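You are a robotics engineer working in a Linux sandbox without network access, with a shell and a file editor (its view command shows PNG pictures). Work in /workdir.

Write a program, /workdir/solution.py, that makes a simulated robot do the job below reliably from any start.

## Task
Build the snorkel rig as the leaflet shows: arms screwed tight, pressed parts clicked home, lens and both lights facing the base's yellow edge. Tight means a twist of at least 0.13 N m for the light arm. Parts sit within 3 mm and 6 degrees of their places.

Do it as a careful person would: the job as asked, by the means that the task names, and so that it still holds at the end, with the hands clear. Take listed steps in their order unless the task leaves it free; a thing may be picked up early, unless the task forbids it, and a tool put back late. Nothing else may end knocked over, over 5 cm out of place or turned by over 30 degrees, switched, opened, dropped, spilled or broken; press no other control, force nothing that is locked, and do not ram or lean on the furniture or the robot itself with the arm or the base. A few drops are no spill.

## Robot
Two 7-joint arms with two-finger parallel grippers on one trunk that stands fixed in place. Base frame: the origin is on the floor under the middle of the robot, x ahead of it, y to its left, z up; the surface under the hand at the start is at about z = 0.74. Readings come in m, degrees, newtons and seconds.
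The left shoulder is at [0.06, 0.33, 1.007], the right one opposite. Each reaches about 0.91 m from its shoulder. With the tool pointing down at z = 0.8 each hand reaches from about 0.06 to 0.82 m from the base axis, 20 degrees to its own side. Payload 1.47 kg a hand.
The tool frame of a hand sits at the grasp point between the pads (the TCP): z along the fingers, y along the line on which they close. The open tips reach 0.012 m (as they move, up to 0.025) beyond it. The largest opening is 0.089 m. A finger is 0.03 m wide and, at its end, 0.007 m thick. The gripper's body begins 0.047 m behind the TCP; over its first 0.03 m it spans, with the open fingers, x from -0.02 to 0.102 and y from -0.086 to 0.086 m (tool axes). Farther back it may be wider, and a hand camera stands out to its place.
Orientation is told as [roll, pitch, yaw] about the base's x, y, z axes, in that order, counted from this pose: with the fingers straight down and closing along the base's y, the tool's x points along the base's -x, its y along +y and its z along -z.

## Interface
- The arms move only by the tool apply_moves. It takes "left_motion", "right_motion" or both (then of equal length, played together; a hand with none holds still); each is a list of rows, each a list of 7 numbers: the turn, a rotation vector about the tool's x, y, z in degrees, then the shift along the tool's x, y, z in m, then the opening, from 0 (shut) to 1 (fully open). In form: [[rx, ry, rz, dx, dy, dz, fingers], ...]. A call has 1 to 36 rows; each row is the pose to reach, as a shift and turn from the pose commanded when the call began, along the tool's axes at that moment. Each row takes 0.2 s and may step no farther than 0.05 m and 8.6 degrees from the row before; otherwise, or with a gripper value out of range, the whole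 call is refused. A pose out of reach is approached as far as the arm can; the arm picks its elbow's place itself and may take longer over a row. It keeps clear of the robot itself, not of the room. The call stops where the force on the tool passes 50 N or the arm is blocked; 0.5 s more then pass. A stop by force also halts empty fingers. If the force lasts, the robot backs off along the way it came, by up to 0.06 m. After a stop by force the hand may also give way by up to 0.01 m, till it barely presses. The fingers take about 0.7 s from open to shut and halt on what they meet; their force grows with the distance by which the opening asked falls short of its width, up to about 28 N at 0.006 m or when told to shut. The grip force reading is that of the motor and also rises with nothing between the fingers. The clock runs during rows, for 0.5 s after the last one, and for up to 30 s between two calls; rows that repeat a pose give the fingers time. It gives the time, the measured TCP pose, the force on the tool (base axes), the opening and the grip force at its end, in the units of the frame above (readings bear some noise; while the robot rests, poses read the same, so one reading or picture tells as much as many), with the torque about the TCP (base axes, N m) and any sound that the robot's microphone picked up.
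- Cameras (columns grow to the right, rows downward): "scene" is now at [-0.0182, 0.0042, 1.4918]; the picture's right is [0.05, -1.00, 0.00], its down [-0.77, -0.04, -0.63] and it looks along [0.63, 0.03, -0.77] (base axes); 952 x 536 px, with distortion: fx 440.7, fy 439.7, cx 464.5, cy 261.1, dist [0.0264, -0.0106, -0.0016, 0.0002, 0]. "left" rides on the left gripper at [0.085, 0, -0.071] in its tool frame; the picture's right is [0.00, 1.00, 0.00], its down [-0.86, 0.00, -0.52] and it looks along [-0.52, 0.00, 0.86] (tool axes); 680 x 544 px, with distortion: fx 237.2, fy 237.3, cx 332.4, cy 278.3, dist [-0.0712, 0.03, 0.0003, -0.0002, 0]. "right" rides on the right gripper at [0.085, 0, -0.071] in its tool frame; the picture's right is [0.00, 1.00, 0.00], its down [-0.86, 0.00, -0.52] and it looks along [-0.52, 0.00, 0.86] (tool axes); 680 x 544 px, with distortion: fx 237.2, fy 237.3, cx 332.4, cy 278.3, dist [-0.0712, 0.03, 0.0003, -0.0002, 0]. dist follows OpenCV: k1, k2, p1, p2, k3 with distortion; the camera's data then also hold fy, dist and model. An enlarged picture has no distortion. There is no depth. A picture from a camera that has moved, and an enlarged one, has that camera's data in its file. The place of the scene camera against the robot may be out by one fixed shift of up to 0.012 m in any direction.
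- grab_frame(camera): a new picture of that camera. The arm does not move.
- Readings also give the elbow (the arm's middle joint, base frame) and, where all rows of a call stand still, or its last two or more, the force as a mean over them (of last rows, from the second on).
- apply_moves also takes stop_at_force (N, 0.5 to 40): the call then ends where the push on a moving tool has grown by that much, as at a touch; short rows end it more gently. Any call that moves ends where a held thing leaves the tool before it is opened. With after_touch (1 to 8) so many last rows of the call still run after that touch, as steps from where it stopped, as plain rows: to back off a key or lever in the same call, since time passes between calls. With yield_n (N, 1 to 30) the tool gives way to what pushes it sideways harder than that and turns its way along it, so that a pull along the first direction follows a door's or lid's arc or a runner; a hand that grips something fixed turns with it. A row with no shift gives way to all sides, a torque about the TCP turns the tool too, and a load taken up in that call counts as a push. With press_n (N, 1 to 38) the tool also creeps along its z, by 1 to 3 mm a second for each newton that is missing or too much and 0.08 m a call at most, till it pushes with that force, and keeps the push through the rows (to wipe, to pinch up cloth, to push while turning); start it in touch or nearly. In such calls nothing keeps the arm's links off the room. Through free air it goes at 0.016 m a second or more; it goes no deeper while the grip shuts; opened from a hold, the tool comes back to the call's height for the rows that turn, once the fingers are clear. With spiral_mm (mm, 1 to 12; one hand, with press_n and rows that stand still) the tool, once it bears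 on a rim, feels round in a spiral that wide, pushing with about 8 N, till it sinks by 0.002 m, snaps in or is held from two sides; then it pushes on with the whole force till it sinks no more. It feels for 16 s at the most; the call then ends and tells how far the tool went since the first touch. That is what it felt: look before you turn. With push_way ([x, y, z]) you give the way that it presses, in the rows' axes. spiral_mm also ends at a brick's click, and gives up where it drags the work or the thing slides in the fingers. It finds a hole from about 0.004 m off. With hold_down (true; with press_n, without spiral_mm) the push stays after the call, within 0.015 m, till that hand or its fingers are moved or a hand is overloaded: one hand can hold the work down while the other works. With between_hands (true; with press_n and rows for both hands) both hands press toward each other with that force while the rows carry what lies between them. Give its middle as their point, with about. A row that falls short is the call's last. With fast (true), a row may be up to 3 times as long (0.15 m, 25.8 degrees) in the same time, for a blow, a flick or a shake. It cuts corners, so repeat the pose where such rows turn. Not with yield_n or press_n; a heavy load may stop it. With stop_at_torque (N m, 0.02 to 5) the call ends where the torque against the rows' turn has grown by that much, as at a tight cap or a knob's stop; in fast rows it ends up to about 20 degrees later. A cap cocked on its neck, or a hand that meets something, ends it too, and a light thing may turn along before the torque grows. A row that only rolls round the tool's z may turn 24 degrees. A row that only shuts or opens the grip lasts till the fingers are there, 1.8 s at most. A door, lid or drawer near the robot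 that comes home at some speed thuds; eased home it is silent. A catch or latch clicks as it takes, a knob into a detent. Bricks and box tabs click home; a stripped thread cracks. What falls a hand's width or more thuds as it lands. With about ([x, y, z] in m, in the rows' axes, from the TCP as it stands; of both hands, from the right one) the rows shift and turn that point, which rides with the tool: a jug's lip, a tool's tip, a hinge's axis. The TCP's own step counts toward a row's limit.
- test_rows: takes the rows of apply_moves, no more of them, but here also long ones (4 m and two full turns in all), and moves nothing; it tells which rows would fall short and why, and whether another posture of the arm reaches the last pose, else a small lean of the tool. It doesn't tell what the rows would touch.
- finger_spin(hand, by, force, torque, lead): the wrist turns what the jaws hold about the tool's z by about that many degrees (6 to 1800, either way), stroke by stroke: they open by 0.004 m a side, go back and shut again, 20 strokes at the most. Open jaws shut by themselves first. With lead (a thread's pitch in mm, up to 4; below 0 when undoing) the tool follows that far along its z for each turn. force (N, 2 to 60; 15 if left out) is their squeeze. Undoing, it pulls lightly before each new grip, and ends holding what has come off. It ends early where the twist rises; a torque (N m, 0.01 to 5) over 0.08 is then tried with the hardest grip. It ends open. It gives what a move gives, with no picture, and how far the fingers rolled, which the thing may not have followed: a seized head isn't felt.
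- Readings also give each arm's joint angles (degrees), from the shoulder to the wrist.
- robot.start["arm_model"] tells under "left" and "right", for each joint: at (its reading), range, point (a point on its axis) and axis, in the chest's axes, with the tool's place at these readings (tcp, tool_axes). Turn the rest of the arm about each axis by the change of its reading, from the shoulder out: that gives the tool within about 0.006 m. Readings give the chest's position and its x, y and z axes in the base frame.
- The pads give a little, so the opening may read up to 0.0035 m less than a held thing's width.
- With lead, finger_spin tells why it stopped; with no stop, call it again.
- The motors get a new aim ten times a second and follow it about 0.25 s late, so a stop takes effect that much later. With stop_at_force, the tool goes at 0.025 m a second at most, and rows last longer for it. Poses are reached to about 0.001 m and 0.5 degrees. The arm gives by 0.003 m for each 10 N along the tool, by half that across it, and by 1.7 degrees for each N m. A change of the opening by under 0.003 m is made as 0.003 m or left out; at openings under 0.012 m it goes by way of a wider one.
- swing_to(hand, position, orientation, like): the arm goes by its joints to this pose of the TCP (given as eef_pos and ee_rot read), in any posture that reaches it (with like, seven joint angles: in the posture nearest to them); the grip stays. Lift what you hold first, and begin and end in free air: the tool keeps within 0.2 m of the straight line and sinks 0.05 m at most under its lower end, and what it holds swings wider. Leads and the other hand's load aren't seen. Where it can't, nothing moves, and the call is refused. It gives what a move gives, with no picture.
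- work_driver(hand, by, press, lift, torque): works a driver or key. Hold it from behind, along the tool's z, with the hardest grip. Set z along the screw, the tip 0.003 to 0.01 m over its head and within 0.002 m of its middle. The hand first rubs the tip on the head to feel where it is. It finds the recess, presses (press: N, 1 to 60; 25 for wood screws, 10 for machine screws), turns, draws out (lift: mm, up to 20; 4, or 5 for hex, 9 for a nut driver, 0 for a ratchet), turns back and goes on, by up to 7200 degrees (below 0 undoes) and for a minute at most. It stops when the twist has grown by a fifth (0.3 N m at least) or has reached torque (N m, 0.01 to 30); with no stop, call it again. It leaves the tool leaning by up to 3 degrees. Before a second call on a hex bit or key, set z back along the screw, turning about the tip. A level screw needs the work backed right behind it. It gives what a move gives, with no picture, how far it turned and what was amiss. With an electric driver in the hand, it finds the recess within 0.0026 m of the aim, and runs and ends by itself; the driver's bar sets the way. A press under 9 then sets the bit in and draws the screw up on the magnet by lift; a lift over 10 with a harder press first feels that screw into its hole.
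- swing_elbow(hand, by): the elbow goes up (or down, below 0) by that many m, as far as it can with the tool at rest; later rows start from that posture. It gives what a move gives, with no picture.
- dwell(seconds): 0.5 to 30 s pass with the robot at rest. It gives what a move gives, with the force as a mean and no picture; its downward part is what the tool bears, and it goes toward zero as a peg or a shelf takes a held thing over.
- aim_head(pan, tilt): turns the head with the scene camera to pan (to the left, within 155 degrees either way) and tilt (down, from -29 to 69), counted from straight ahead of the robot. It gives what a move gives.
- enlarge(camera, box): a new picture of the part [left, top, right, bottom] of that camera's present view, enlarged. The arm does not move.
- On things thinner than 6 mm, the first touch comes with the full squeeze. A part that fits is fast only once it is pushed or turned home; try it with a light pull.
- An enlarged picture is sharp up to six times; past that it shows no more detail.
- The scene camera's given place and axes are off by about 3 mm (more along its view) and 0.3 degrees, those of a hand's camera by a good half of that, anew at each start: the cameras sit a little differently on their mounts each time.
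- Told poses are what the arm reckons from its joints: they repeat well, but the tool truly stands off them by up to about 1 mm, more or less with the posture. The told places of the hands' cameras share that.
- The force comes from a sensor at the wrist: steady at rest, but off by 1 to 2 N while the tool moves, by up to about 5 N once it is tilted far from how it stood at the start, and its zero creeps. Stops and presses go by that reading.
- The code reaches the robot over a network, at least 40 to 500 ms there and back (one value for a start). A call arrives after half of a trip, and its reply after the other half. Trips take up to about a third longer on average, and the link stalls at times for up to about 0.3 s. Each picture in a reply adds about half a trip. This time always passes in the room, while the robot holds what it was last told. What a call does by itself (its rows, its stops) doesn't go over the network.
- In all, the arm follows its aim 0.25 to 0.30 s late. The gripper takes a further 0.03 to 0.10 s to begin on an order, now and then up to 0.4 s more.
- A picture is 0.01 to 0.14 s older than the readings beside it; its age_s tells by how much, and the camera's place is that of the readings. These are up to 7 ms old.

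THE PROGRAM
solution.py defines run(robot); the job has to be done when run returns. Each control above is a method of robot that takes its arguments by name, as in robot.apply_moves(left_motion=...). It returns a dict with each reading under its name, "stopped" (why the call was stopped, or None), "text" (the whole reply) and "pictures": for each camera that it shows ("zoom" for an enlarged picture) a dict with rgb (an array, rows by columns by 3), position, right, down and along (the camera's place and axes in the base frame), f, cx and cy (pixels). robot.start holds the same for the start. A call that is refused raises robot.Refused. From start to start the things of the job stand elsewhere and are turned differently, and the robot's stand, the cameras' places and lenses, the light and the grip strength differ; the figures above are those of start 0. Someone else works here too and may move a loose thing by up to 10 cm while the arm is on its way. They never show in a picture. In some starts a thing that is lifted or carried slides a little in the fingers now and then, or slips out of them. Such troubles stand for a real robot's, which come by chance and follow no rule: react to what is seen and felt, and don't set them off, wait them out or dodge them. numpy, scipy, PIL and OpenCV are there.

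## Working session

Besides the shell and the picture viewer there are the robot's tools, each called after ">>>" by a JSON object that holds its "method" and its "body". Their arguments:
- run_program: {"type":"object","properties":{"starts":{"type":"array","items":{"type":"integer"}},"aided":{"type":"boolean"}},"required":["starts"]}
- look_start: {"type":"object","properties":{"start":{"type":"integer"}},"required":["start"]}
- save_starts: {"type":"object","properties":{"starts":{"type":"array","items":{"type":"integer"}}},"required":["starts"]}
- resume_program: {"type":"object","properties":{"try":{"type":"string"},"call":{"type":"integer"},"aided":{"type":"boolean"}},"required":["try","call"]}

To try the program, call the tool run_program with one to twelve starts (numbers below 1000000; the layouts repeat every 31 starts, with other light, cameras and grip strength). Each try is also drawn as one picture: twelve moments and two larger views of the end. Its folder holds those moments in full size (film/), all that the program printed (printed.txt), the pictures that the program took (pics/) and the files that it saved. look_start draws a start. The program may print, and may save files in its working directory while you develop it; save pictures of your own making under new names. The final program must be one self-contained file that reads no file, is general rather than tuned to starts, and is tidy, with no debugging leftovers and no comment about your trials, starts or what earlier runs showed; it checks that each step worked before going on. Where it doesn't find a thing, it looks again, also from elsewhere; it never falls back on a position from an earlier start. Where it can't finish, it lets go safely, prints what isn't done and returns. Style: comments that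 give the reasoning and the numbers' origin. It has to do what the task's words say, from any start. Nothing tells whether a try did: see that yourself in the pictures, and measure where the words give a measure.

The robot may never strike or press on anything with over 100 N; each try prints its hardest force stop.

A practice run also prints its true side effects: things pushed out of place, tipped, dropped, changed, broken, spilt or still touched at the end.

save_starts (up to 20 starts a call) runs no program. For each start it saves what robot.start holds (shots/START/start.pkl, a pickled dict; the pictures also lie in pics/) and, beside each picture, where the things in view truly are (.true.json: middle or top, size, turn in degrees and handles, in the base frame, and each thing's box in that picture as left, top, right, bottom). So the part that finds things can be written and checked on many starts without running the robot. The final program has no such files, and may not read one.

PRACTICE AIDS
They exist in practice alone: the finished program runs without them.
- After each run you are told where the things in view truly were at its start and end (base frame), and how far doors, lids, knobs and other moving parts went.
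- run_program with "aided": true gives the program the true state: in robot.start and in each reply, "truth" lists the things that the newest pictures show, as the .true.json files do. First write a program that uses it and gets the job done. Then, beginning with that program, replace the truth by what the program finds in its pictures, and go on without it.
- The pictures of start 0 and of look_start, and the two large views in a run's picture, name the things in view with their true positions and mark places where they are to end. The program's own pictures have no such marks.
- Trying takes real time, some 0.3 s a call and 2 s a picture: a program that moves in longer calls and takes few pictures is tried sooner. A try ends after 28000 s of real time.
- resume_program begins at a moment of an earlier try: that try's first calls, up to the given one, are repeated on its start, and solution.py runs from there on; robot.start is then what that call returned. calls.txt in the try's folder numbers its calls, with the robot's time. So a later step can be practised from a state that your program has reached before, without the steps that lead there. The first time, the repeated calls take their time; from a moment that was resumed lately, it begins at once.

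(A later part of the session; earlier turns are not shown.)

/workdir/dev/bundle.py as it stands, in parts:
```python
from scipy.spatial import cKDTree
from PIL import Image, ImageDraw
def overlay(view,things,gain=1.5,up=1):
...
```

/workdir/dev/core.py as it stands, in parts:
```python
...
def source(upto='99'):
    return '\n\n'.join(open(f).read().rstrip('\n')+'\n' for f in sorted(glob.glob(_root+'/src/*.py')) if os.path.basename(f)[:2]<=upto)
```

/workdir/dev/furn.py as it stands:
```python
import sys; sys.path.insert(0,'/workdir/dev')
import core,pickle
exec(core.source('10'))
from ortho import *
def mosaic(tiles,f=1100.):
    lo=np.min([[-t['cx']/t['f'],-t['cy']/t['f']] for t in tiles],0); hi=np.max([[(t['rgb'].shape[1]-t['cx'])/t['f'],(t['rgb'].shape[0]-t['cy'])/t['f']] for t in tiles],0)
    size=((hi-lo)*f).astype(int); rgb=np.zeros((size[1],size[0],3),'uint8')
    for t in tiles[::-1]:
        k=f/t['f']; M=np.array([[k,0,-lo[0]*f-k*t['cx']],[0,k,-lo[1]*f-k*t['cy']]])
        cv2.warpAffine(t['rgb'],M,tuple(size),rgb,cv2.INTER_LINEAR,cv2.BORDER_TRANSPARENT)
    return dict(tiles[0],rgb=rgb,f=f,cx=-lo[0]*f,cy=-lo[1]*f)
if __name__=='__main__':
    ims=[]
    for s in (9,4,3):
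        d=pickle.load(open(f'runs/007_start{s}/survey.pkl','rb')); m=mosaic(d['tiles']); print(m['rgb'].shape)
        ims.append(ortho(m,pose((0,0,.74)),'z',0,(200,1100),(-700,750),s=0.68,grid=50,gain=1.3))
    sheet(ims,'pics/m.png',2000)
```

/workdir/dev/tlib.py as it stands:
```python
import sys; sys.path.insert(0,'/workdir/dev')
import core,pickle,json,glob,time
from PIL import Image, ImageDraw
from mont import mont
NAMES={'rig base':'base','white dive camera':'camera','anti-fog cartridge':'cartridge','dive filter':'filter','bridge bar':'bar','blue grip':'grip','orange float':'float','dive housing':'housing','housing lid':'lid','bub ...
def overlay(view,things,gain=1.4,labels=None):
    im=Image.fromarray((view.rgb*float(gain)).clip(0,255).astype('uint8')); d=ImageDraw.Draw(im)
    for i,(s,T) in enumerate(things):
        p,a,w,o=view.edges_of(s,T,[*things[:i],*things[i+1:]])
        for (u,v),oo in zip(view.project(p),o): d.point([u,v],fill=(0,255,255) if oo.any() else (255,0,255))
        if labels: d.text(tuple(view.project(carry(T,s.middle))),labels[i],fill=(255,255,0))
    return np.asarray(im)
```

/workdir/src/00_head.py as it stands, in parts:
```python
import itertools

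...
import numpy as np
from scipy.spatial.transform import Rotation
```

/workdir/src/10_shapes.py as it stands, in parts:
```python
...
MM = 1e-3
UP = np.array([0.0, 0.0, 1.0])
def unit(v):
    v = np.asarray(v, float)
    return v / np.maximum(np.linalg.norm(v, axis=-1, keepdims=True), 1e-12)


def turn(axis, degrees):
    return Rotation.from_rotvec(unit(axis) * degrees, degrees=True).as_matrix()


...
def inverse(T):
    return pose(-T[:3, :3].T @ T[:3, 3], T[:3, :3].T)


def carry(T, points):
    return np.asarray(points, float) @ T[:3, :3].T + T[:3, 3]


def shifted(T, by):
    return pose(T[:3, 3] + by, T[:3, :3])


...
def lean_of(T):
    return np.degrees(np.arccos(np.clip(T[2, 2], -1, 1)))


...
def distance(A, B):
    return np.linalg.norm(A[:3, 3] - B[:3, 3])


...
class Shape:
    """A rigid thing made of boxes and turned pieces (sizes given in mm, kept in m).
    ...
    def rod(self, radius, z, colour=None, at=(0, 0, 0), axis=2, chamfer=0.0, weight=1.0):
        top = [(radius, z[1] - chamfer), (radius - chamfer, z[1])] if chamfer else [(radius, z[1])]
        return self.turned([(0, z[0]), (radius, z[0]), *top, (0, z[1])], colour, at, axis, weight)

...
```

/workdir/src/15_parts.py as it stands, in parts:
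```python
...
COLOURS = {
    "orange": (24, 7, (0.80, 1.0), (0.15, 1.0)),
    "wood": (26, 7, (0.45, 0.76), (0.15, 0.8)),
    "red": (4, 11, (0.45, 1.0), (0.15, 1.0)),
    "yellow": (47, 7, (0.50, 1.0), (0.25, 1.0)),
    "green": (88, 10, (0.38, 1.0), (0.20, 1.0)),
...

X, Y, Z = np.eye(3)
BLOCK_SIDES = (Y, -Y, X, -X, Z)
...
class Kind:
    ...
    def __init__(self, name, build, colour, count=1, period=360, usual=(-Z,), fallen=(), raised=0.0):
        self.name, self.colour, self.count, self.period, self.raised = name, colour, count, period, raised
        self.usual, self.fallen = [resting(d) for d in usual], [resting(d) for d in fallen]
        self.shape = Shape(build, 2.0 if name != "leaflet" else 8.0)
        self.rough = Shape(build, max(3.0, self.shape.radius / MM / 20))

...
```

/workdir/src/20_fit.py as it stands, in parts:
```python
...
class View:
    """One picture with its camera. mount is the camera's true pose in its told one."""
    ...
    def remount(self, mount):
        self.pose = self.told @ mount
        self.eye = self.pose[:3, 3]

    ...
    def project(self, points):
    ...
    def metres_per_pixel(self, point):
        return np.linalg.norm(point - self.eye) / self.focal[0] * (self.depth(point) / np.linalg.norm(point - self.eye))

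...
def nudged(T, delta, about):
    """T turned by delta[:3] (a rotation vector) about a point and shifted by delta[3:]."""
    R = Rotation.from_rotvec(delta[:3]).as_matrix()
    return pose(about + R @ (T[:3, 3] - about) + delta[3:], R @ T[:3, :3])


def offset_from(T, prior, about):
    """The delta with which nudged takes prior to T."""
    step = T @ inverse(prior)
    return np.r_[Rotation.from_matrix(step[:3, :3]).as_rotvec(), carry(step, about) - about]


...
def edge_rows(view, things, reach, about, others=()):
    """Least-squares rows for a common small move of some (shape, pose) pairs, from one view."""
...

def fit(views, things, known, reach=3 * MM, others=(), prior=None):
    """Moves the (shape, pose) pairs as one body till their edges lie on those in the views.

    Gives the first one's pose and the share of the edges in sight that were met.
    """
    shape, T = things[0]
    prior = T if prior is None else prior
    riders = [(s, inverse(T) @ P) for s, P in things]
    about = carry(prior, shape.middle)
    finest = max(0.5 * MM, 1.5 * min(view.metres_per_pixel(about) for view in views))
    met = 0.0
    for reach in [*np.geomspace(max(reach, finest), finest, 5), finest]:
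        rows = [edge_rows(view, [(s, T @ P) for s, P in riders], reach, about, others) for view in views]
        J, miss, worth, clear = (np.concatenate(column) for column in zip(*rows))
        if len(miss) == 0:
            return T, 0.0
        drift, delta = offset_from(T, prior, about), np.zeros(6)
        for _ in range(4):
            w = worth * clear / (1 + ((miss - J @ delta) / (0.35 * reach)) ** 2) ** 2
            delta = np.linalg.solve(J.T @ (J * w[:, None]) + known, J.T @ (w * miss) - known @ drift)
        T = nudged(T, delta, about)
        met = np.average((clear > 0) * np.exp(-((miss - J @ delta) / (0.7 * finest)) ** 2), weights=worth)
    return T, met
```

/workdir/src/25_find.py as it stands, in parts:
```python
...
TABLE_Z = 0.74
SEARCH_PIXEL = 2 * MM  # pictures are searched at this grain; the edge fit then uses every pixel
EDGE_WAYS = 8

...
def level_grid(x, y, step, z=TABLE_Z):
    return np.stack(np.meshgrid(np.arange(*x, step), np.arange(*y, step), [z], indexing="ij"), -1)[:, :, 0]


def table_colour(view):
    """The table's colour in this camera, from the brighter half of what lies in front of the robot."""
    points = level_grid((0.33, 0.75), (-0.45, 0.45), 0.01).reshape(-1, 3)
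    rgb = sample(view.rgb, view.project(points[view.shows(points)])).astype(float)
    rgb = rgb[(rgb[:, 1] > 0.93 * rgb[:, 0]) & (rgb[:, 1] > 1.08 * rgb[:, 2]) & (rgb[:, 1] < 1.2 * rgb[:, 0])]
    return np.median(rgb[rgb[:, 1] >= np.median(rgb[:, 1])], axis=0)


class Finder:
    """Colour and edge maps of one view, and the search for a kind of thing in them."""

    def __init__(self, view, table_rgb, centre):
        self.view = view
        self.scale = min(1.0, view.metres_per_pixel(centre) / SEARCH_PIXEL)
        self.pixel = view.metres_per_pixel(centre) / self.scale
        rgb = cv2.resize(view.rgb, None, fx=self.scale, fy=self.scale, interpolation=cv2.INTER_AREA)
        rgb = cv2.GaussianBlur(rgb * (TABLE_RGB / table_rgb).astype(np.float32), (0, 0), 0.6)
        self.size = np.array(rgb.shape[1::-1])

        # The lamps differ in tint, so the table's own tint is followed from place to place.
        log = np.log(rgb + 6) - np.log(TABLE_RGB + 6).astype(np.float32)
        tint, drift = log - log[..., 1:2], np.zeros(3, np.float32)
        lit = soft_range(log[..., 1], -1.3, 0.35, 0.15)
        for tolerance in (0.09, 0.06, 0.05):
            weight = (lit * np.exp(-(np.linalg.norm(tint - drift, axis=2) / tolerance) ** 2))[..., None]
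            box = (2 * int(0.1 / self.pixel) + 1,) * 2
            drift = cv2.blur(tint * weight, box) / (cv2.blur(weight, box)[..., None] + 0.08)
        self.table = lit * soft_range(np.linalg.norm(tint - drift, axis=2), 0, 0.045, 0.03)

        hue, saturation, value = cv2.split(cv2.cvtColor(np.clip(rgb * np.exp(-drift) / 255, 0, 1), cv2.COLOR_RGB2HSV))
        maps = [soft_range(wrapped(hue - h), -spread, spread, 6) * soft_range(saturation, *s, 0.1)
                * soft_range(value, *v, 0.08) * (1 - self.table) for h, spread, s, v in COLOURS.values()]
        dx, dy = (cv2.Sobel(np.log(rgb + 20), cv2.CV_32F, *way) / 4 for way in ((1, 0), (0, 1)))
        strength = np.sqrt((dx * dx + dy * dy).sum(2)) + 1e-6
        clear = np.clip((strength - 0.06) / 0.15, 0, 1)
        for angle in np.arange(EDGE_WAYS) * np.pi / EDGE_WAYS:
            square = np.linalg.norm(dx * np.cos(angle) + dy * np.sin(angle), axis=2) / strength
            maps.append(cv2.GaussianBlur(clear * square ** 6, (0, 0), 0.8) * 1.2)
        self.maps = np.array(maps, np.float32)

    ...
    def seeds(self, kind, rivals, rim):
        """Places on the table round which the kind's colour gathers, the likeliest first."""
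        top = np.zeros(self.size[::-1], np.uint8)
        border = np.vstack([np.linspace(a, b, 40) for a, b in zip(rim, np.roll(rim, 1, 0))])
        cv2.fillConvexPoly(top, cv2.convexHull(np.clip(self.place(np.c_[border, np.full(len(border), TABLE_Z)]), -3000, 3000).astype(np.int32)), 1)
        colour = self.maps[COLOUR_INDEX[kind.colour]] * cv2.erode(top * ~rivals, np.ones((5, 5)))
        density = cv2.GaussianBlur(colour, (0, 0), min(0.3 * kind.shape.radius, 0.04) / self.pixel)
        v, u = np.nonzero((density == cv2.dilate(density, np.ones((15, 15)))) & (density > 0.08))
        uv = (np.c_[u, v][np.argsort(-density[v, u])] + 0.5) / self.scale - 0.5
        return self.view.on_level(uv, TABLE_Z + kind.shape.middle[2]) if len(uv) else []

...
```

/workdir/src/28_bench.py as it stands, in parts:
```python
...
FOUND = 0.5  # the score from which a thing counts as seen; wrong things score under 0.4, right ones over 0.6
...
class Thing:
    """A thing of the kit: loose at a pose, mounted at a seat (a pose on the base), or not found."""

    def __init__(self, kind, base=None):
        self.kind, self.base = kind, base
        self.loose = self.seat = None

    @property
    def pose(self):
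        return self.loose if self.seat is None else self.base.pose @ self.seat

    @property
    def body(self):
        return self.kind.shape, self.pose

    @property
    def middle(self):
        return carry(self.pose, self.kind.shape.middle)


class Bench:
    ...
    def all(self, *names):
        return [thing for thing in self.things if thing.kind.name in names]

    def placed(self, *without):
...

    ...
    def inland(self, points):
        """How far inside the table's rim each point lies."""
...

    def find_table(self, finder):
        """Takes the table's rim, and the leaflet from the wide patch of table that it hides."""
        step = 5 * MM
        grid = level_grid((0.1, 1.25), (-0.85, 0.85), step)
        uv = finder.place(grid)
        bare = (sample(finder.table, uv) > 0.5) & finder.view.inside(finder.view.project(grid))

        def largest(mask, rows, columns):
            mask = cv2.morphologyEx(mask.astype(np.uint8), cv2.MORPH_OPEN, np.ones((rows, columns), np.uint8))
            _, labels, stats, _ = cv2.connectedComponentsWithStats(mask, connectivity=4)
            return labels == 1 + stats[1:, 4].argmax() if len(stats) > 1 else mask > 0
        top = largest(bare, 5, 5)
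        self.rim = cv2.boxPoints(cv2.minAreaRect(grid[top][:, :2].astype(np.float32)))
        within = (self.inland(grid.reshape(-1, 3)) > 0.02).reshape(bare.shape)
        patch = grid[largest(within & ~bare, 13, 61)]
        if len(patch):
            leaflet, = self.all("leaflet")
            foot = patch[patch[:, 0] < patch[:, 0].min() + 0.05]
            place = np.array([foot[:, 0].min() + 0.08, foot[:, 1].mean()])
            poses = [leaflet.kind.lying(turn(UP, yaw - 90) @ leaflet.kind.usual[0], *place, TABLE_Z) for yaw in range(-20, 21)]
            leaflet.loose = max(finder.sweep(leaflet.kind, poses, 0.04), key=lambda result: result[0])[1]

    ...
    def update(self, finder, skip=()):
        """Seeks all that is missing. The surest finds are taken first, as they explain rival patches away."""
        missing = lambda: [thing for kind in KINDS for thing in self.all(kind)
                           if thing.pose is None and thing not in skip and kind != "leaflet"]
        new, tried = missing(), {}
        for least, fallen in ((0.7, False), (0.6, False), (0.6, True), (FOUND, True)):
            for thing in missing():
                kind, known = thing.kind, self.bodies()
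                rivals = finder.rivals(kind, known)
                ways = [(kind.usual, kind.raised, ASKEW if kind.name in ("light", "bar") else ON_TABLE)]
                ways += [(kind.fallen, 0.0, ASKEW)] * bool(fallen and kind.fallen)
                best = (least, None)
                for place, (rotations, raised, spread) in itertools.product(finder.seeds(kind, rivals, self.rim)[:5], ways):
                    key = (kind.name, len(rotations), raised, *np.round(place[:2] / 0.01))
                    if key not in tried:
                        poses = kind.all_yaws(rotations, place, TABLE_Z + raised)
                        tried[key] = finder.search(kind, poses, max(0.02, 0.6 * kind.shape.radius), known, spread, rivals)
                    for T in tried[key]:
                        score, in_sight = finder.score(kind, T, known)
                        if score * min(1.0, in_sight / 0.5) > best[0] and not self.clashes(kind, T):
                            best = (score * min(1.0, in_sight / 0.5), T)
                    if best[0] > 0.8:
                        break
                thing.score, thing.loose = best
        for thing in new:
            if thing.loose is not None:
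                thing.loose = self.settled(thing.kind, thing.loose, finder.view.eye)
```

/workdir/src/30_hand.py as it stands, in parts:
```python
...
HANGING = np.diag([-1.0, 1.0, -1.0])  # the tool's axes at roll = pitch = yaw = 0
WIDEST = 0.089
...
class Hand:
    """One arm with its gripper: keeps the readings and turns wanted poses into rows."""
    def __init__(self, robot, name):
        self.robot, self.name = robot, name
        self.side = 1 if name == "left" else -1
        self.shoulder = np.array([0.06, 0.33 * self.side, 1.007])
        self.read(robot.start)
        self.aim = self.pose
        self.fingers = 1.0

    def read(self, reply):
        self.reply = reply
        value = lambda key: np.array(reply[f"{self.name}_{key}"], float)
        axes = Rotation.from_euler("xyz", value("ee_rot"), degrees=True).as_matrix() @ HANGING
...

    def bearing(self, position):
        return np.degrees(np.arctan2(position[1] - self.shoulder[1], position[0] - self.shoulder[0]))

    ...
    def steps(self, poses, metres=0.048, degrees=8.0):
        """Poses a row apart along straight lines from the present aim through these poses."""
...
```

```bash
cd /workdir
python3 - <<'E'
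p='/workdir/src/15_parts.py'; s=open(p).read()
a=s.index('X, Y, Z = np.eye(3)')
s=s[:a]+'''def tip_reach(width):
    """How far the fingertips stand beyond the TCP at an opening, as felt on the table."""
    return np.interp(width / MM, (30, 45, 60, 75, 89), (24.6, 23.4, 21, 17.2, 12)) * MM


@functools.cache
def gripper_shape(opening):
    """The hand in its tool frame at an opening in whole mm, measured in the head camera.

    All but the fingers is drawn some 5 mm too large, since it is known less well.
    """
    half, tip = opening / 2, tip_reach(opening * MM) / MM
    elbow, elbow_z = 57 + 0.41 * opening, -33 - 0.33 * opening

    def build(s):
        for side in (-1, 1):
            s.box((-15, 15), (side * half, side * (half + 7)), (tip - 39, tip))
            s.box((-8, 8), (side * (half + 7), side * (half + 13)), (tip - 55, tip - 8))
            s.box((-15, 15), (side * half, side * (half + 17)), (tip - 58, tip - 37))
            s.box((-12, 12), (side * (half + 15), side * (half + elbow + 15) / 2), (-90, tip - 42))
            s.box((-12, 12), (side * 40, side * elbow), (-100, (tip - 42 + elbow_z) / 2))
        s.box((-30, 30), (-55, 55), (-80, -44)).box((-59, 42), (-55, 55), (-135, -75))
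        s.box((68, 114), (-20, 20), (-105, -55)).box((30, 95), (-20, 20), (-128, -85))
        s.rod(60, (-310, -130))
    return Shape(build, 200.0)


X, Y, Z = np.eye(3)
BLOCK_SIDES = (Y, -Y, X, -X, Z)
DEPTHS = np.array([5.5, 8.5, 11.5, 16, 22, 30, 42]) * MM  # how far the tips may pass over a face


def resting(down):
    """The rotation that lays a part with this direction of its own pointing down."""
    return Rotation.align_vectors([-UP], [unit(down)])[0].as_matrix()


class Kind:
    """One sort of thing: its shapes, the colour to seek it by, the ways it can lie and be held.

    period is the turn about its z after which it is the same again (0 if round). usual and fallen
    name its own directions that may point down as it is laid out, and after a fall; raised is how
    high its holder stands it. A pinch is a closing axis and the block (x, y, z ranges) between the
    two faces that the pads may press on; on a round part these faces are lines.
    """

    def __init__(self, name, build, colour, count=1, period=360, usual=(-Z,), fallen=(), raised=0.0, pinches=()):
        self.name, self.colour, self.count, self.period, self.raised = name, colour, count, period, raised * MM
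        self.usual, self.fallen = [resting(d) for d in usual], [resting(d) for d in fallen]
        self.shape = Shape(build, 2.0 if name != "leaflet" else 8.0)
        self.rough = Shape(build, min(max(3.0, self.shape.radius / MM / 20), 8.0))
        self.cloud = np.vstack([self.rough.hull[::2], self.rough.patches[:, :3]])
        self.spins = [pose(rotation=turn(UP, angle)) for angle in range(0, 360, period or 15)]
        self.grasps = [grasp for pinch in pinches for grasp in self.grasps_on(*pinch)]

    @staticmethod
    def grasps_on(axis, *block):
        """(tool pose in the part's frame, width, depth) for every way round to pinch this block."""
        low, high = np.array(block, float).T * MM
        middle, width = (low + high) / 2, (high - low) @ axis
        face = np.stack(np.meshgrid(*np.linspace(low, high, 25).T), -1).reshape(-1, 3) - middle
        for closing, angle in itertools.product((axis, -axis), range(0, 360, 10)):
            along = turn(closing, angle) @ (Y if axis[2] else -Z)
            across = np.cross(closing, along)
            covered = face[np.abs(face @ across) < 0.012] @ along
            for depth in DEPTHS[DEPTHS < np.ptp(covered) + 0.012]:
                tcp = middle + along * (covered.min() + depth - tip_reach(width))
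                yield pose(tcp, np.c_[across, closing, along]), width, depth

    def lying(self, rotation, x, y, floor):
        """Its pose with this rotation and its middle over (x, y), resting on a level floor."""
        lowest = (self.shape.hull @ rotation[2]).min()
        middle = rotation @ self.shape.middle
        return pose((x - middle[0], y - middle[1], floor - lowest), rotation)

    def all_yaws(self, rotations, place, floor, step=None):
        """Poses at a place for these rotations, by default in steps that move its ends by some 5 mm."""
        step = step or np.clip(np.degrees(5 * MM / self.shape.radius), 3, 10)
        return [self.lying(turn(UP, yaw) @ R, *place[:2], floor) for R in rotations
                for yaw in np.arange(0, max(self.period, 1) if abs(R[2, 2]) > 0.999 else 360, step)]


def round_pinch(radius, z):
    return [(Y, (0, 0), (-radius, radius), z)]


# In the order in which they are sought: plain and large things first, so that the greys are
# looked for only where nothing else explains the picture.
KINDS = {kind.name: kind for kind in (
    Kind("leaflet", leaflet_shape, "white", usual=[turn(X, 30) @ -Z]),
    Kind("base", base_shape, "slate"),
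    Kind("float", float_shape, "orange", 4, 0, fallen=[X], pinches=round_pinch(23, (0, 42))),
    Kind("grip", grip_shape, "blue", 2, 0, fallen=[X], pinches=round_pinch(15, (0, 85))),
    Kind("lid", lid_shape, "teal", 1, 180, fallen=(Z, Y, X),
         pinches=[(Y, (-45, 45), (-22.5, 22.5), (0, 25)), (Z, (-45, 45), (-22, 22), (0, 25))]),
    Kind("cartridge", cartridge_shape, "purple", 1, 180, fallen=(X, Y),
         pinches=[(axis, (-6, 6), (-14.5, 14.5), (0, 52)) for axis in (X, Y)]),
    Kind("level", level_shape, "green", 1, 0, fallen=(X, Z), pinches=round_pinch(13, (0, 17))),
    # A light rests on its barrel and its socket, 80 degrees over, unless it leans on something.
    Kind("light", light_shape, "yellow", 2, usual=[turn(Y, a) @ -Z for a in (80, -80, 55, -55, 105, -105)],
         fallen=(-Z, Y, -Y), pinches=[(Y, (-9, 9), (-31, 31), (20, 38)), (X, (-16, 16), (-14, 27), (29, 29))]),
    Kind("filter", filter_shape, "red", 1, 180, fallen=[Y], raised=6,
         pinches=[(axis, (-10.8, 10.8), (-2.2, 2.2), (38, 68)) for axis in (X, Y)]),
    Kind("board", board_shape, "wood", 1, 180),
    Kind("stand", stand_shape, "wood", 1, 180),
    Kind("rest", rest_shape, "wood", 1, 180),
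    Kind("arm", arm_shape, "black", 2, 0, fallen=[turn(Y, -3.4) @ X], raised=12, pinches=round_pinch(7.8, (20, 104))),
    Kind("bar", bar_shape, "steel", 1, 180, fallen=(Y, turn(Y, 4.4) @ Z), pinches=[(Y, (-15, 15), (-14, 14), (0, 8))]),
    Kind("camera", camera_shape, "white", fallen=BLOCK_SIDES,
         pinches=[(axis, (-31, 31), (-12.1, 15), (0, 52)) for axis in (X, Y)]),
    # The housing is held across the cartridge's compartment, where the filter holder leaves it bare.
    Kind("housing", housing_shape, "clear", fallen=BLOCK_SIDES,
         pinches=[(Y, (19, 43), (-19, 19), (0, 42)), (Z, (19, 43), (-19, 19), (0, 42))]),
)}
'''
open(p,'w').write(s)
p='/workdir/src/00_head.py'; s=open(p).read()
open(p,'w').write(s.replace('import itertools','import functools\nimport itertools'))
p='/workdir/src/28_bench.py'; s=open(p).read()
s=s.replace('''    """A thing of the kit: loose at a pose, mounted at a seat (a pose on the base), or not found."""''','''    """A thing of the kit: loose at a pose, mounted at a seat (a pose on the base), or neither:
    then it is in a hand or not found."""''')
s=s.replace("        return self.loose if self.seat is None else self.base.pose @ self.seat","        return self.loose if self.seat is None or self.base.pose is None else self.base.pose @ self.seat")
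s=s.replace('''    def find_table(self''','''    def cloud(self, *without):
        """Points on all that a hand could hit, the wall behind the table included."""
        ends = self.rim[np.argsort(self.rim[:, 0])[2:]]
        wall = [(*xy, z) for xy in np.linspace(*ends, 40) for z in np.arange(TABLE_Z, 1.3, 0.04)]
        return np.vstack([wall, *(carry(thing.pose, thing.kind.cloud) for thing in self.placed(*without))])

    def free_spots(self, *without, count=6):
        """Places with room to put a part down, near the robot where both hands get at them."""
        spots = level_grid((0.3, 0.62), (-0.5, 0.5), 0.02).reshape(-1, 3)
        room = cKDTree(self.cloud(*without)[:, :2]).query(spots[:, :2])[0]
        room = np.minimum(room, self.inland(spots))
        merit = np.where(room > 0.05, np.minimum(room, 0.11) - 0.15 * np.hypot(spots[:, 0] - 0.4, 0.5 * spots[:, 1]), -np.inf)
        picks = []
        while len(picks) < count and np.isfinite(merit.max()):
            picks.append(spots[merit.argmax()])
            merit[np.linalg.norm(spots - picks[-1], axis=1) < 0.1] = -np.inf
        return picks

    def find_table(self''')
s=s.replace('''        for least, fallen in ((0.7, False), (0.6, False), (0.6, True), (FOUND, True)):''','''        for least, fallen, width in ((0.7, False, 0.6), (0.6, False, 0.6), (0.6, True, 0.6), (FOUND, True, 0.6), (FOUND, False, 1.0)):''')
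s=s.replace("key = (kind.name, len(rotations), raised, *np.round","key = (kind.name, rotations is kind.usual, width, *np.round").replace("max(0.02, 0.6 * kind.shape.radius)","max(0.02, width * kind.shape.radius)")
open(p,'w').write(s)
p='/workdir/src/00_head.py'; s=open(p).read()
open(p,'w').write(s.replace('from scipy.spatial.transform','from scipy.spatial import cKDTree\nfrom scipy.spatial.transform'))
p='/workdir/src/25_find.py'; s=open(p).read()
s=s.replace("(density > 0.08)","(density > 0.04)")
s=s.replace('''    def __init__(self, view, table_rgb, centre):
        self.view = view
        self.scale = min(1.0, view.metres_per_pixel(centre) / SEARCH_PIXEL)''','''    def __init__(self, view, table_rgb, centre, grain=2 * MM):
        """The maps are as coarse as grain at the centre; the edge fit then uses every pixel."""
        self.view = view
        self.scale = min(1.0, view.metres_per_pixel(centre) / grain)''').replace("SEARCH_PIXEL = 2 * MM  # pictures are searched at this grain; the edge fit then uses every pixel\n","")
open(p,'w').write(s)
E
cat > src/29_camera.py <<'E'
# ----------------------------------------------------------------------------------------------
# The cameras
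# ----------------------------------------------------------------------------------------------

class Camera:
    """The head's camera, or the one that rides on a hand."""

    def __init__(self, robot, name, hand=None):
        self.robot, self.name, self.hand = robot, name, hand
        self.whole = View(robot.start["pictures"][name])
        self.table_rgb = table_colour(self.whole)
        self.mount = np.eye(4)
        if hand:
            self.on_tool = inverse(hand.pose) @ self.whole.told

    def refresh(self):
        self.whole = View(self.robot.grab_frame(camera=self.name)["pictures"][self.name])

    def box(self, points):
        """The frame-shaped part of the picture that holds these points, for an enlargement of up to 5."""
        if self.hand:
            self.whole.told = self.hand.pose @ self.on_tool
        self.whole.remount(self.mount)
        uv = np.clip(self.whole.project(points), 0, self.whole.size)
        half = np.clip((np.ptp(uv, axis=0) / self.whole.size).max(), 0.2, 1) * self.whole.size / 2
        middle = np.clip((uv.min(0) + uv.max(0)) / 2, half, self.whole.size - half)
        return np.r_[middle - half, middle + half]

    def enlarged(self, box):
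        return self.robot.enlarge(camera=self.name, box=[int(round(b)) for b in box])["pictures"]["zoom"]

    def view(self, picture):
        fingers = [(gripper_shape(round(self.hand.opening / MM), True), self.hand.pose)] if self.hand else []
        return View(picture, self.mount, fingers)

    def look(self, points, margin=0.0):
        """An enlarged view of these points and so much round them."""
        return self.view(self.enlarged(self.box(np.vstack([points + way * margin for way in (X, Y, -X, -Y)]))))

    def panorama(self, points, tiles=2):
        """One view of these points at a finer grain than a single picture has, joined from several."""
        box = self.box(points).reshape(2, 2)
        cuts = np.linspace(*box, tiles + 1)
        overlap = 0.03 * (box[1] - box[0])
        pictures = [self.enlarged(np.clip([[cuts[i, 0], cuts[j, 1]] - overlap, [cuts[i + 1, 0], cuts[j + 1, 1]] + overlap],
                                          0, self.whole.size).ravel()) for i in range(tiles) for j in range(tiles)]
        f = np.mean([p["f"] for p in pictures])
        corners = np.array([(np.array(corner) - (p["cx"], p["cy"])) / p["f"]
                            for p in pictures for corner in ((0, 0), p["rgb"].shape[1::-1])]) * f
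        centre, size = -corners.min(0), tuple(int(n) for n in np.ptp(corners, axis=0))
        rgb = np.zeros((*size[::-1], 3), np.uint8)
        for p in pictures:
            k = f / p["f"]
            warp = np.array([[k, 0, centre[0] - k * p["cx"]], [0, k, centre[1] - k * p["cy"]]])
            cv2.warpAffine(np.ascontiguousarray(p["rgb"]), warp, size, rgb, cv2.INTER_LINEAR, cv2.BORDER_TRANSPARENT)
        return self.view(dict(pictures[0], rgb=rgb, f=f, fy=f, cx=centre[0], cy=centre[1]))

    def calibrate(self, sightings, doubt):
        """Finds how the camera truly sits, from (view, thing, others) sightings; it refines the things' poses too.

        doubt gives the stiffness of the mount and that of the things.
        """
        things = list({id(thing): thing for _, thing, _ in sightings}.values())
        priors = [thing.pose for thing in things]
        known = block_diag(doubt[0], *[doubt[1]] * len(things))
        for reach in np.array([6, 4, 3, 2, 1.5, 1, 0.7, 0.7]) * MM:
            rows = []
            for view, thing, others in sightings:
                view.remount(self.mount)
                n = things.index(thing)
                about = carry(priors[n], thing.kind.shape.middle)
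                J, miss, worth, clear = edge_rows(view, [thing.body], reach, about, others)
                across, axes = J[:, 3:], view.pose[:3, :3]
                full = np.zeros((len(J), len(known)))
                full[:, :6] = -np.c_[(J[:, :3] + np.cross(about - view.eye, across)) @ axes, across @ axes]
                full[:, 6 + 6 * n:12 + 6 * n] = J
                rows.append((full, miss, worth * clear))
            J, miss, worth = (np.concatenate(column) for column in zip(*rows))
            abouts = [carry(prior, thing.kind.shape.middle) for prior, thing in zip(priors, things)]
            drift = np.concatenate([offset_from(self.mount, np.eye(4), np.zeros(3)),
                                    *(offset_from(t.pose, prior, about) for t, prior, about in zip(things, priors, abouts))])
            delta = robust_step(J, miss, worth, reach, known, drift).reshape(-1, 6)
            self.mount = self.mount @ nudged(np.eye(4), delta[0], np.zeros(3))
            for thing, step, about in zip(things, delta[1:], abouts):
                thing.loose = nudged(thing.pose, step, about)
        for view, _, _ in sightings:
            view.remount(self.mount)
E
python3 - <<'E'
p='/workdir/src/20_fit.py'; s=open(p).read()
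s=s.replace('''def fit(views''','''def robust_step(J, miss, worth, reach, known, drift):
    """Least squares with a prior, in which edges that miss by much of the reach soon stop counting."""
    delta = np.zeros(J.shape[1])
    for _ in range(4):
        w = worth / (1 + ((miss - J @ delta) / (0.35 * reach)) ** 2) ** 2
        delta = np.linalg.solve(J.T @ (J * w[:, None]) + known, J.T @ (w * miss) - known @ drift)
    return delta


def fit(views''')
a=s.index("        drift, delta = offset_from(T, prior, about), np.zeros(6)"); b=s.index("        T = nudged(T, delta, about)")
s=s[:a]+"        delta = robust_step(J, miss, worth * clear, reach, known, offset_from(T, prior, about))\n"+s[b:]
open(p,'w').write(s)
p='/workdir/src/00_head.py'; s=open(p).read()
open(p,'w').write(s.replace('from scipy.spatial import','from scipy.linalg import block_diag\nfrom scipy.spatial import'))
p='/workdir/src/15_parts.py'; s=open(p).read()
s=s.replace("def gripper_shape(opening):","def gripper_shape(opening, fingers_only=False):")
s=s.replace('''        s.box((-30, 30), (-55, 55), (-80, -44))''','''        if fingers_only:
            return
        s.box((-30, 30), (-55, 55), (-80, -44))''')
open(p,'w').write(s)
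E
cat > src/40_plan.py <<'E'
# ----------------------------------------------------------------------------------------------
# Planning: where a hand fits, by which way it gets there, and which grasps take a part home
# ----------------------------------------------------------------------------------------------

STEEPEST = 56  # degrees of lean; beyond it the wrist comes down among the things on the table
STANDOFF = 0.06  # a hand looks at a part from this far back along its fingers
LIFT = 0.035  # clears the holders' pegs and slot, and the things' own neighbours
JAW_ROOM = 0.018  # the jaws open this much wider than a part to come over it
RELEASE = 0.009  # and this much to let it go
RELAY_COST = 4.0  # of putting a part down and taking it anew, on the scale of Hand.effort


def clearance(hand, T, width, cloud, load=None):
    """The least gap, up to 30 mm, between the cloud or the table and a hand at T with its load."""
    most = 0.03
    local = carry(inverse(T), cloud)
    near = local[(np.abs(local - (0.03, 0, -0.14)) < (0.125, 0.13, 0.2)).all(1)]
    gripper = gripper_shape(round(min(width, WIDEST) / MM))
    gaps = [gripper.gap(near).min(initial=most), carry(T, gripper.hull)[:, 2].min() - TABLE_Z]
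    # The elbow rides above the line from the shoulder, so a 75 mm sleeve round that line holds the forearm.
    wrist = hand.wrist(T[:3, 3], T[:3, 2])
    way, high = hand.shoulder - wrist, cloud[cloud[:, 2] > min(wrist[2], hand.shoulder[2]) - 0.11] - wrist
    along = np.clip(high @ way / (way @ way), 0, 1)[:, None]
    gaps.append(np.linalg.norm(high - along * way, axis=1).min(initial=1.0) - 0.075)
    if load:
        shape, held = load
        local = carry(inverse(held), local)
        near = local[np.linalg.norm(local - shape.middle, axis=1) < shape.radius + most]
        gaps += [shape.gap(near).min(initial=most), carry(T @ held, shape.hull)[:, 2].min() - TABLE_Z]
    return min(gaps)


def backed(T, by):
    return T @ pose((0, 0, -by))


def find_way(hand, goal, width, cloud, load=None):
    """Poses, a row apart, that take a hand to the goal: by the lowest way that leaves 20 mm of room."""
    start = hand.aim

    def via(T, z, other=None):
        place = T[:3, 3] if other is None else other
        T = pose((*place[:2], max(z, T[2, 3])), T[:3, :3])
        for _ in range(30):
            if np.isfinite(hand.effort(T, rolls=False)):
                break
            T = shifted(T, 0.01 * unit((hand.shoulder - T[:3, 3]) * (1, 1, 0)))
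        return T

    def ways():
        yield [goal]
        heights = np.arange(min(start[2, 3], goal[2, 3]) + 0.03, 1.2, 0.04)
        for z in heights:
            yield [via(start, z), goal]
            yield [via(goal, z), goal]
            yield [via(start, z), via(goal, z), goal]
        for z, x, y in itertools.product(heights[::2], (0.32, 0.45), (0.2, 0.4, 0.0)):
            yield [via(start, z), via(goal, z, (x, hand.side * y)), via(goal, z), goal]

    ends = [min(0.02, clearance(hand, T, width, cloud, load) - MM) for T in (start, goal)]
    best = (-np.inf, None)
    for corners in ways():
        worst = np.inf
        for T in hand.steps(corners, 0.015, 6.0):
            # Near either end there can be no more room than the end itself has.
            asked = min(0.02, *(room + 0.25 * distance(T, end) for room, end in zip(ends, (start, goal))))
            gap = clearance(hand, T, width, cloud, load) if np.isfinite(hand.effort(T, 0.012, False)) else -1
            worst = min(worst, gap - asked if gap > min(asked, 4 * MM) else -np.inf)
            if worst <= best[0]:
                break
        if worst > best[0]:
            best = (worst, corners)
        if worst >= 0:
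            break
    return best[1] and hand.steps(best[1])


class Route:
    """The cheapest chain of grasps that takes a part from where it is to one of its seats.

    Each link is one hand with one grasp. Between links the part rests on a free spot of the table,
    which lets it change hands, come into easy reach or be turned over by up to twice STEEPEST.
    All poses are first costed by reach alone; only those on the best chain are checked for room,
    and the chain is sought anew till all of it has been checked.

    It gives hand, grasp (the tool in the part's frame), width, start (the part's pose, spun to
    suit), end (where that grasp takes it) and final (whether that is a seat).
    """

    def __init__(self, bench, hands, thing, seat, holder=None, barred=()):
        kind = self.kind = thing.kind
        self.hands, self.seat, self.cloud = hands, seat, bench.cloud(thing)
        grasps = [(inverse(holder.hold), holder.opening, 0.02)] * bool(holder) + kind.grasps
        self.tools, self.widths, depths = (np.array(column) for column in zip(*grasps))
        starts = [] if holder else [thing.pose @ spin for spin in kind.spins]
        seats = [seat.pose(bench) @ spin for spin in kind.spins] if seat else []
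        rests = [T for spot in bench.free_spots(thing) for T in kind.all_yaws(kind.stable, spot, TABLE_Z, 30)]
        groups = [[T @ spin for spin in kind.spins if abs((T @ spin)[2, 1]) < 0.1 or kind.period] for T in rests]
        self.poses = np.array([*starts, *seats, *itertools.chain(*groups)])
        self.first_seat, self.first_rest = len(starts), len(starts) + len(seats)
        self.node = np.repeat(np.arange(len(groups)), [len(group) for group in groups])
        self.cost = self.costs(depths)
        self.checked = np.zeros(self.cost.shape, bool)
        for hand, T in barred:
            self.bar(hand, T)
        self.found = self.solve(holder)

    def costs(self, depths):
        """cost[pose, hand, grasp] from lean, reach, the wrist's turn and the table alone."""
        cost = np.full((len(self.poses), len(self.hands), len(self.tools)), np.inf)
        p, g = np.nonzero(-self.poses[:, 2, :3] @ self.tools[:, :3, 2].T > np.cos(np.radians(STEEPEST)))
        tools = self.poses[p] @ self.tools[g]
        tips = tools[:, 2, 3] + tools[:, 2, 2] * tip_reach(self.widths[g])
        low = tips - 0.015 * np.abs(tools[:, 2, 0]) - (self.widths[g] / 2 + 0.012) * np.abs(tools[:, 2, 1])
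        seated = (p >= self.first_seat) & (p < self.first_rest)
        lean = np.degrees(np.arccos(np.clip(-tools[:, 2, 2], -1, 1)))
        # A shallow grip lets a part swivel; a leaning hand is worse at a seat than over the table.
        own = 0.008 / depths[g] + (lean / np.where(seated, self.seat.lean if self.seat else 1, 45)) ** 2
        own[(low < TABLE_Z + 2 * MM) | seated & (lean > (1.8 * self.seat.lean if self.seat else 0))] = np.inf
        rise = np.where(seated, self.seat.travel + 0.02 if self.seat else 0, LIFT)
        for h, hand in enumerate(self.hands):
            raised = tools.copy()
            raised[:, 2, 3] += rise
            cost[p, h, g] = own + np.maximum(hand.effort(tools), hand.effort(raised))
        return cost

    def bar(self, hand, T):
        """Rules out tool poses close to one that failed."""
        tools = self.poses[:, None] @ self.tools
        close = (np.linalg.norm(tools[..., :3, 3] - T[:3, 3], axis=-1) < 0.03) \
            & ((tools[..., :3, :3] * T[:3, :3]).sum((-1, -2)) > 1 + 2 * np.cos(np.radians(22)))
        self.cost[:, self.hands.index(hand)][close] = np.inf

    def crowding(self, p, h, g):
        """What it costs that a hand has little room at this pose; infinite if it has none."""
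        hand, part, width = self.hands[h], self.poses[p], self.widths[g]
        T = part @ self.tools[g]
        own = carry(part, self.kind.cloud)
        if clearance(hand, T, width + RELEASE, own) < 1.5 * MM:
            return np.inf
        if self.first_seat <= p < self.first_rest:
            T = shifted(T, self.seat.short * UP)
            tests = [(T, width), (T, width + RELEASE), (backed(T, 0.03), width + RELEASE),
                     (shifted(T, self.seat.travel / 2 * UP), width)]
            least, ample = 1.2 * MM, 1.2 * MM
        else:
            if p >= self.first_rest and self.kind.rough.gap(carry(inverse(part), self.cloud)).min() < 0.02:
                return np.inf
            tests = [(backed(T, by), width + JAW_ROOM) for by in (0, 0.025, STANDOFF)] + [(shifted(T, LIFT * UP), width)]
            least, ample = 1.5 * MM, 8 * MM
        gap = np.inf
        for T, opening in tests:
            gap = min(gap, clearance(hand, T, opening, self.cloud))
            if gap < least:
                return np.inf
        return 1.5 * max(0.0, 1 - gap / ample)

    def chain(self, holder):
        """The best chain by the present costs, as (pose, hand, grasp) numbers for each taking and leaving."""
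        starts, seats, rests = np.split(self.cost, [self.first_seat, self.first_rest])
        bounds = np.flatnonzero(np.diff(self.node, prepend=-1))
        nodes = np.minimum.reduceat(rests, bounds) if len(rests) else rests
        taking = starts.min(0, initial=np.inf)
        if holder:
            taking[self.hands.index(holder), 0] = 0.0
        # leaving[k]: the cost from holding the part in some grasp on, with k more rests on the way.
        leaving, onward = [seats.min(0, initial=np.inf)], [None]
        for k in range(4):
            onward.append(RELAY_COST + (nodes + leaving[k]).min((1, 2)) if self.seat or k else np.zeros(len(nodes)))
            leaving.append((nodes + onward[-1][:, None, None]).min(0, initial=np.inf))
            totals = [(taking + cost).min() for cost in leaving]
            if min(totals) < RELAY_COST * (k + 2):
                break
        k = int(np.argmin(totals))
        if not np.isfinite(totals[k]):
            return None
        h, g = np.unravel_index((taking + leaving[k]).argmin(), taking.shape)
        links = [] if holder else [(starts[:, h, g].argmin(), h, g)]
        while k > 0:
            node = (nodes[:, h, g] + onward[k]).argmin()
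            rows = self.first_rest + np.flatnonzero(self.node == node)
            links.append((rows[self.cost[rows, h, g].argmin()], h, g))
            k -= 1
            if not self.seat and k == 0:
                return links
            h, g = np.unravel_index((nodes[node] + leaving[k]).argmin(), taking.shape)
            links.append((rows[self.cost[rows, h, g].argmin()], h, g))
        return [*links, (self.first_seat + seats[:, h, g].argmin(), h, g)]

    def solve(self, holder):
        while links := self.chain(holder):
            unchecked = [link for link in links if not self.checked[link]]
            for link in unchecked:
                self.cost[link] += self.crowding(*link)
                self.checked[link] = True
            if not unchecked:
                p, h, g = links[0 if holder else 1]
                self.hand, self.grasp, self.width = self.hands[h], self.tools[g], self.widths[g]
                self.start, self.end, self.final = self.poses[links[0][0]], self.poses[p], p < self.first_rest
                self.links = links
                return True
        return False
E
python3 - <<'E'
p='/workdir/src/30_hand.py'; s=open(p).read()
s=s.replace('''        self.fingers = 1.0

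''','''        self.fingers = 1.0
        self.held = self.hold = None  # the thing in the jaws, and its pose in the tool's frame
        self.camera = Camera(robot, name, self)

''')
s=s.replace('''    def bearing(self''','''    def wrist(self, tcp, along):
        """Where the forearm ends: 0.247 m up the tool and 0.076 m aside, by robot.start["arm_model"]."""
        axle = tcp - 0.247 * along
        inward = self.shoulder - axle
        return axle + 0.076 * unit(inward - along * (inward * along).sum(-1, keepdims=True))

    def effort(self, T, slack=0.0, rolls=True):
        """How awkward tool poses are for this arm: about 0 at ease, 1 near a limit, infinite beyond.

        Upper arm and forearm make 0.648 m; the last joint ends with the camera toward the forearm.
        """
        tcp, along, camera = T[..., :3, 3], T[..., :3, 2], T[..., :3, 0]
        arm = self.wrist(tcp, along) - self.shoulder
        stretch, arm = np.linalg.norm(arm, axis=-1), unit(arm)
        bend = (arm * along).sum(-1)
        roll = np.degrees(np.arccos(np.clip((unit(arm - along * bend[..., None]) * camera).sum(-1), -1, 1))) * rolls
        beyond = (stretch > 0.63 + slack) | (stretch < 0.17 - slack) | (bend < -0.75) | (roll > 150)
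        return np.where(beyond, np.inf, np.maximum(0, (stretch - 0.54) / 0.09) ** 2 + (roll / 150) ** 4 + 0.1 * roll / 150)

    def bearing(self''')
open(p,'w').write(s)
p='/workdir/src/15_parts.py'; s=open(p).read()
s=s.replace('''        self.shape = Shape(build, 2.0 if''','''        self.stable = [resting(d) for d in stable] or self.usual + self.fallen
        self.shape = Shape(build, 2.0 if''').replace("raised=0.0, pinches=()):","raised=0.0, pinches=(),\n                 stable=()):")
s=s.replace("pinches=[(Y, (-9, 9), (-31, 31), (20, 38)), (X, (-16, 16), (-14, 27), (29, 29))]),","pinches=[(Y, (-9, 9), (-31, 31), (20, 38)), (X, (-16, 16), (-14, 27), (29, 29))],\n         stable=(-Z, turn(Y, 80) @ -Z, turn(Y, -80) @ -Z)),")
s=s.replace("pinches=[(Y, (-15, 15), (-14, 14), (0, 8))]),","pinches=[(Y, (-15, 15), (-14, 14), (0, 8))],\n         stable=[-Z]),")
s=s.replace('''for axis in (X, Y)]),
    # The housing''','''for axis in (X, Y)], stable=(-Z, Y, X, -X)),
    # The housing''').replace("(Z, (19, 43), (-19, 19), (0, 42))]),","(Z, (19, 43), (-19, 19), (0, 42))], stable=(-Z, Y, X, -X)),")
s+='''

class Seat:
    """Where a part belongs on the base (mm), and how it goes there.

    It slides the last travel mm in or on the receiver, an earlier seat's part or else the base.
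    short is how far above the seat the hand has to let go; lean the lean that costs as much as a limit.
    """

    def __init__(self, name, place, travel, receiver=None, short=0.0, lean=18.0):
        self.kind, self.place, self.receiver = KINDS[name], pose(np.array(place) * MM), receiver
        self.travel, self.short, self.lean = travel * MM, short * MM, lean
        self.thing = None

    def pose(self, bench):
        """Its pose in the room, by where the receiver actually sits."""
        if self.receiver is None:
            return bench.base.pose @ self.place
        return self.receiver.thing.pose @ inverse(self.receiver.place) @ self.place


def leaflet_steps():
    """The leaflet's steps 2 to 10; within a step the order is free."""
    housing = Seat("housing", (0, 0, 10), 6.5)
    bar = Seat("bar", (0, 0, 95), 19)
    arms = [Seat("arm", (x, 0, 103), 11, lean=0.5) for x in (-100, 100)]
    floats = [[Seat("float", (x, 0, z), 217 - z, arm, short) for x, arm in zip((-100, 100), arms)]
              for z, short in ((119, 12), (161, 0))]
    return [
        [housing],
        [Seat("cartridge", (33.15, 0, 13.2), 39, housing)], [Seat("camera", (-8, 0, 13.2), 39, housing)],
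        [Seat("lid", (0, 0, 45), 20.5, housing)],
        [Seat("filter", (-8, -26.35, 13.4), 58, housing)],
        [Seat("grip", (x, 0, 10), 104) for x in (-100, 100)],
        [bar], arms, *floats,
        [Seat("level", (0, 0, 103), 9, bar)],
        [Seat("light", (x, 0, 207), 10, arm, lean=32) for x, arm in zip((-100, 100), arms)],
    ]
'''
open(p,'w').write(s)
E
cat > dev/t_plan.py <<'E'
exec(open('/workdir/dev/tlib.py').read()); exec(core.source('40'))
from furn import mosaic
import os
class Fake:
    def __init__(s,d): s.start=d
def load(f_):
    d=pickle.load(open(f_,'rb')); c=f_+'.bench'; b=Bench()
    if not os.path.exists(c):
        v=View(mosaic(d['tiles']) if 'tiles' in d else d['pic']); f=Finder(v,table_colour(v),np.array([.6,0,.74])); b.find_table(f); b.update(f)
        pickle.dump((b.rim,[t.loose for t in b.things]),open(c,'wb'))
    b.rim,L=pickle.load(open(c,'rb'))
    for t,l in zip(b.things,L): t.loose=l
    return b
if __name__=='__main__':
  print({k:len(v.grasps) for k,v in KINDS.items()})
  for f_ in sys.argv[1:]:
    b=load(f_); r=Fake(pickle.load(open('shots/0/start.pkl','rb'))); hands=[Hand(r,'left'),Hand(r,'right')]; print(f_, len(b.cloud()))
    for step in leaflet_steps():
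        for seat in step:
            th=min((t for t in b.all(seat.kind.name) if t.seat is None),key=lambda t:distance(t.pose,seat.pose(b)))
            t0=time.time(); R=Route(b,hands,th,seat)
            txt=' '.join(f"{hands[h].name[0]}{lean_of(R.poses[p]@R.tools[g]@pose(rotation=HANGING)):.0f}({R.cost[p,h,g]:.1f})"+(f'd{1e3*([0]+[x[2] for x in th.kind.grasps])[g+1]:.0f}w{R.widths[g]*1e3:.0f}' if i%2==0 else ' |') for i,(p,h,g) in enumerate(R.links)) if R.found else 'NONE'
            print(f'  {seat.kind.name:9s} {time.time()-t0:4.1f}s n={R.checked.sum():4d}',txt)
            th.loose=None; th.seat=seat.place; seat.thing=th
E
python3 dev/t_plan.py runs/007_start{0,7}/survey.pkl
```

```text
{'leaflet': 0, 'base': 0, 'float': 392, 'grip': 400, 'lid': 996, 'cartridge': 964, 'level': 320, 'light': 838, 'filter': 904, 'board': 0, 'stand': 0, 'rest': 0, 'arm': 392, 'bar': 424, 'camera': 1004, 'housing': 984}
runs/007_start0/survey.pkl 15482Traceback (most recent call last):
  File "/workdir/dev/t_plan.py", line 21, in <module>
    t0=time.time(); R=Route(b,hands,th,seat)
                      ~~~~~^^^^^^^^^^^^^^^^^
  File "<string>", line 1280, in __init__
AttributeError: 'NoneType' object has no attribute 'hold'
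```

```bash
cd /workdir && sed -i 's/grasps = \[(inverse(holder.hold), holder.opening, 0.02)\] \* bool(holder) + kind.grasps/grasps = ([(inverse(holder.hold), holder.opening, 0.02)] if holder else []) + kind.grasps/' src/40_plan.py && wc -l src/* && python3 dev/t_plan.py runs/007_start{0,7}/survey.pkl
```

```text
    9 src/00_head.py
  234 src/10_shapes.py
  273 src/15_parts.py
  166 src/20_fit.py
  144 src/25_find.py
  139 src/28_bench.py
   87 src/29_camera.py
  120 src/30_hand.py
  202 src/40_plan.py
 1374 total
{'leaflet': 0, 'base': 0, 'float': 392, 'grip': 400, 'lid': 996, 'cartridge': 964, 'level': 320, 'light': 838, 'filter': 904, 'board': 0, 'stand': 0, 'rest': 0, 'arm': 392, 'bar': 424, 'camera': 1004, 'housing': 984}
runs/007_start0/survey.pkl 15482
  housing    0.2s n=   2 l0(0.4)d30w38 l0(0.3) |
  cartridge  1.4s n= 122 r0(0.8)d12w29 r0(0.8) |
  camera     0.5s n=  44 r0(1.3)d12w27 r0(0.8) |
  lid        0.3s n=   6 r0(0.5)d16w45 r0(0.6) |
  filter     1.0s n= 136 r0(0.9)d8w22 r0(1.0) |
  grip       0.1s n=   2 l10(0.2)d42w30 l10(0.5) |
  grip       0.1s n=   2 l0(0.2)d42w30 l0(0.2) |
  bar        0.0s n=   0 NONE
  arm        0.1s n=   5 l0(0.2)d42w16 l0(0.9) |
  arm        0.1s n=   2 l0(0.2)d42w16 l0(0.3) |
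  float      0.3s n=  54 r10(0.4)d22w46 r10(0.7) |
  float      0.3s n=  41 l0(0.4)d22w46 l0(0.4) |
  float      0.1s n=   2 r10(1.0)d30w46 r10(0.6) |
  float      0.1s n=   2 l20(1.1)d30w46 l20(1.5) |
  level      0.3s n=  28 r0(1.0)d12w26 r0(0.7) |
  light      0.1s n=   4 l39(1.3)d22w62 l40(2.0) |
  light      0.2s n=   6 l38(1.7)d16w62 l20(0.9) |
runs/007_start7/survey.pkl 14916
  housing    0.1s n=   2 l0(0.3)d30w38 l0(0.5) |
  cartridge  1.0s n=  66 r10(0.9)d12w29 r10(1.9) |
  camera     0.3s n=  16 r20(1.2)d8w27 r20(2.9) |
  lid        0.4s n=   8 l0(0.7)d16w45 l0(0.7) |
  filter     0.9s n= 122 r20(1.8)d6w4 r20(3.3) |
  grip       0.1s n=   5 l0(0.2)d42w30 l0(0.2) |
  grip       0.1s n=   2 l0(0.2)d42w30 l0(0.3) |
  bar        0.0s n=   0 NONE
  arm        0.1s n=   7 l10(0.5)d42w16 l10(0.2) | l0(0.2)d42w16 l0(0.3) |
  arm        0.1s n=   4 l20(0.4)d42w16 l20(0.4) | l0(0.2)d42w16 l0(0.4) |
  float      0.2s n=  24 l20(0.9)d22w46 l20(1.6) |
  float      0.1s n=  22 l10(0.7)d22w46 l10(0.7) |
  float      0.1s n=   0 NONE
  float      0.1s n=   2 r20(1.1)d30w46 r20(1.5) |
  level      0.3s n=  38 r20(1.9)d8w26 r20(3.0) |
  light      1.0s n= 140 l1(0.5)d22w62 l0(0.4) | l30(0.9)d16w62 l50(3.2) |
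  light      0.8s n= 126 l7(0.7)d12w62 l20(0.9) | r30(1.0)d16w62 r50(3.0) |
```

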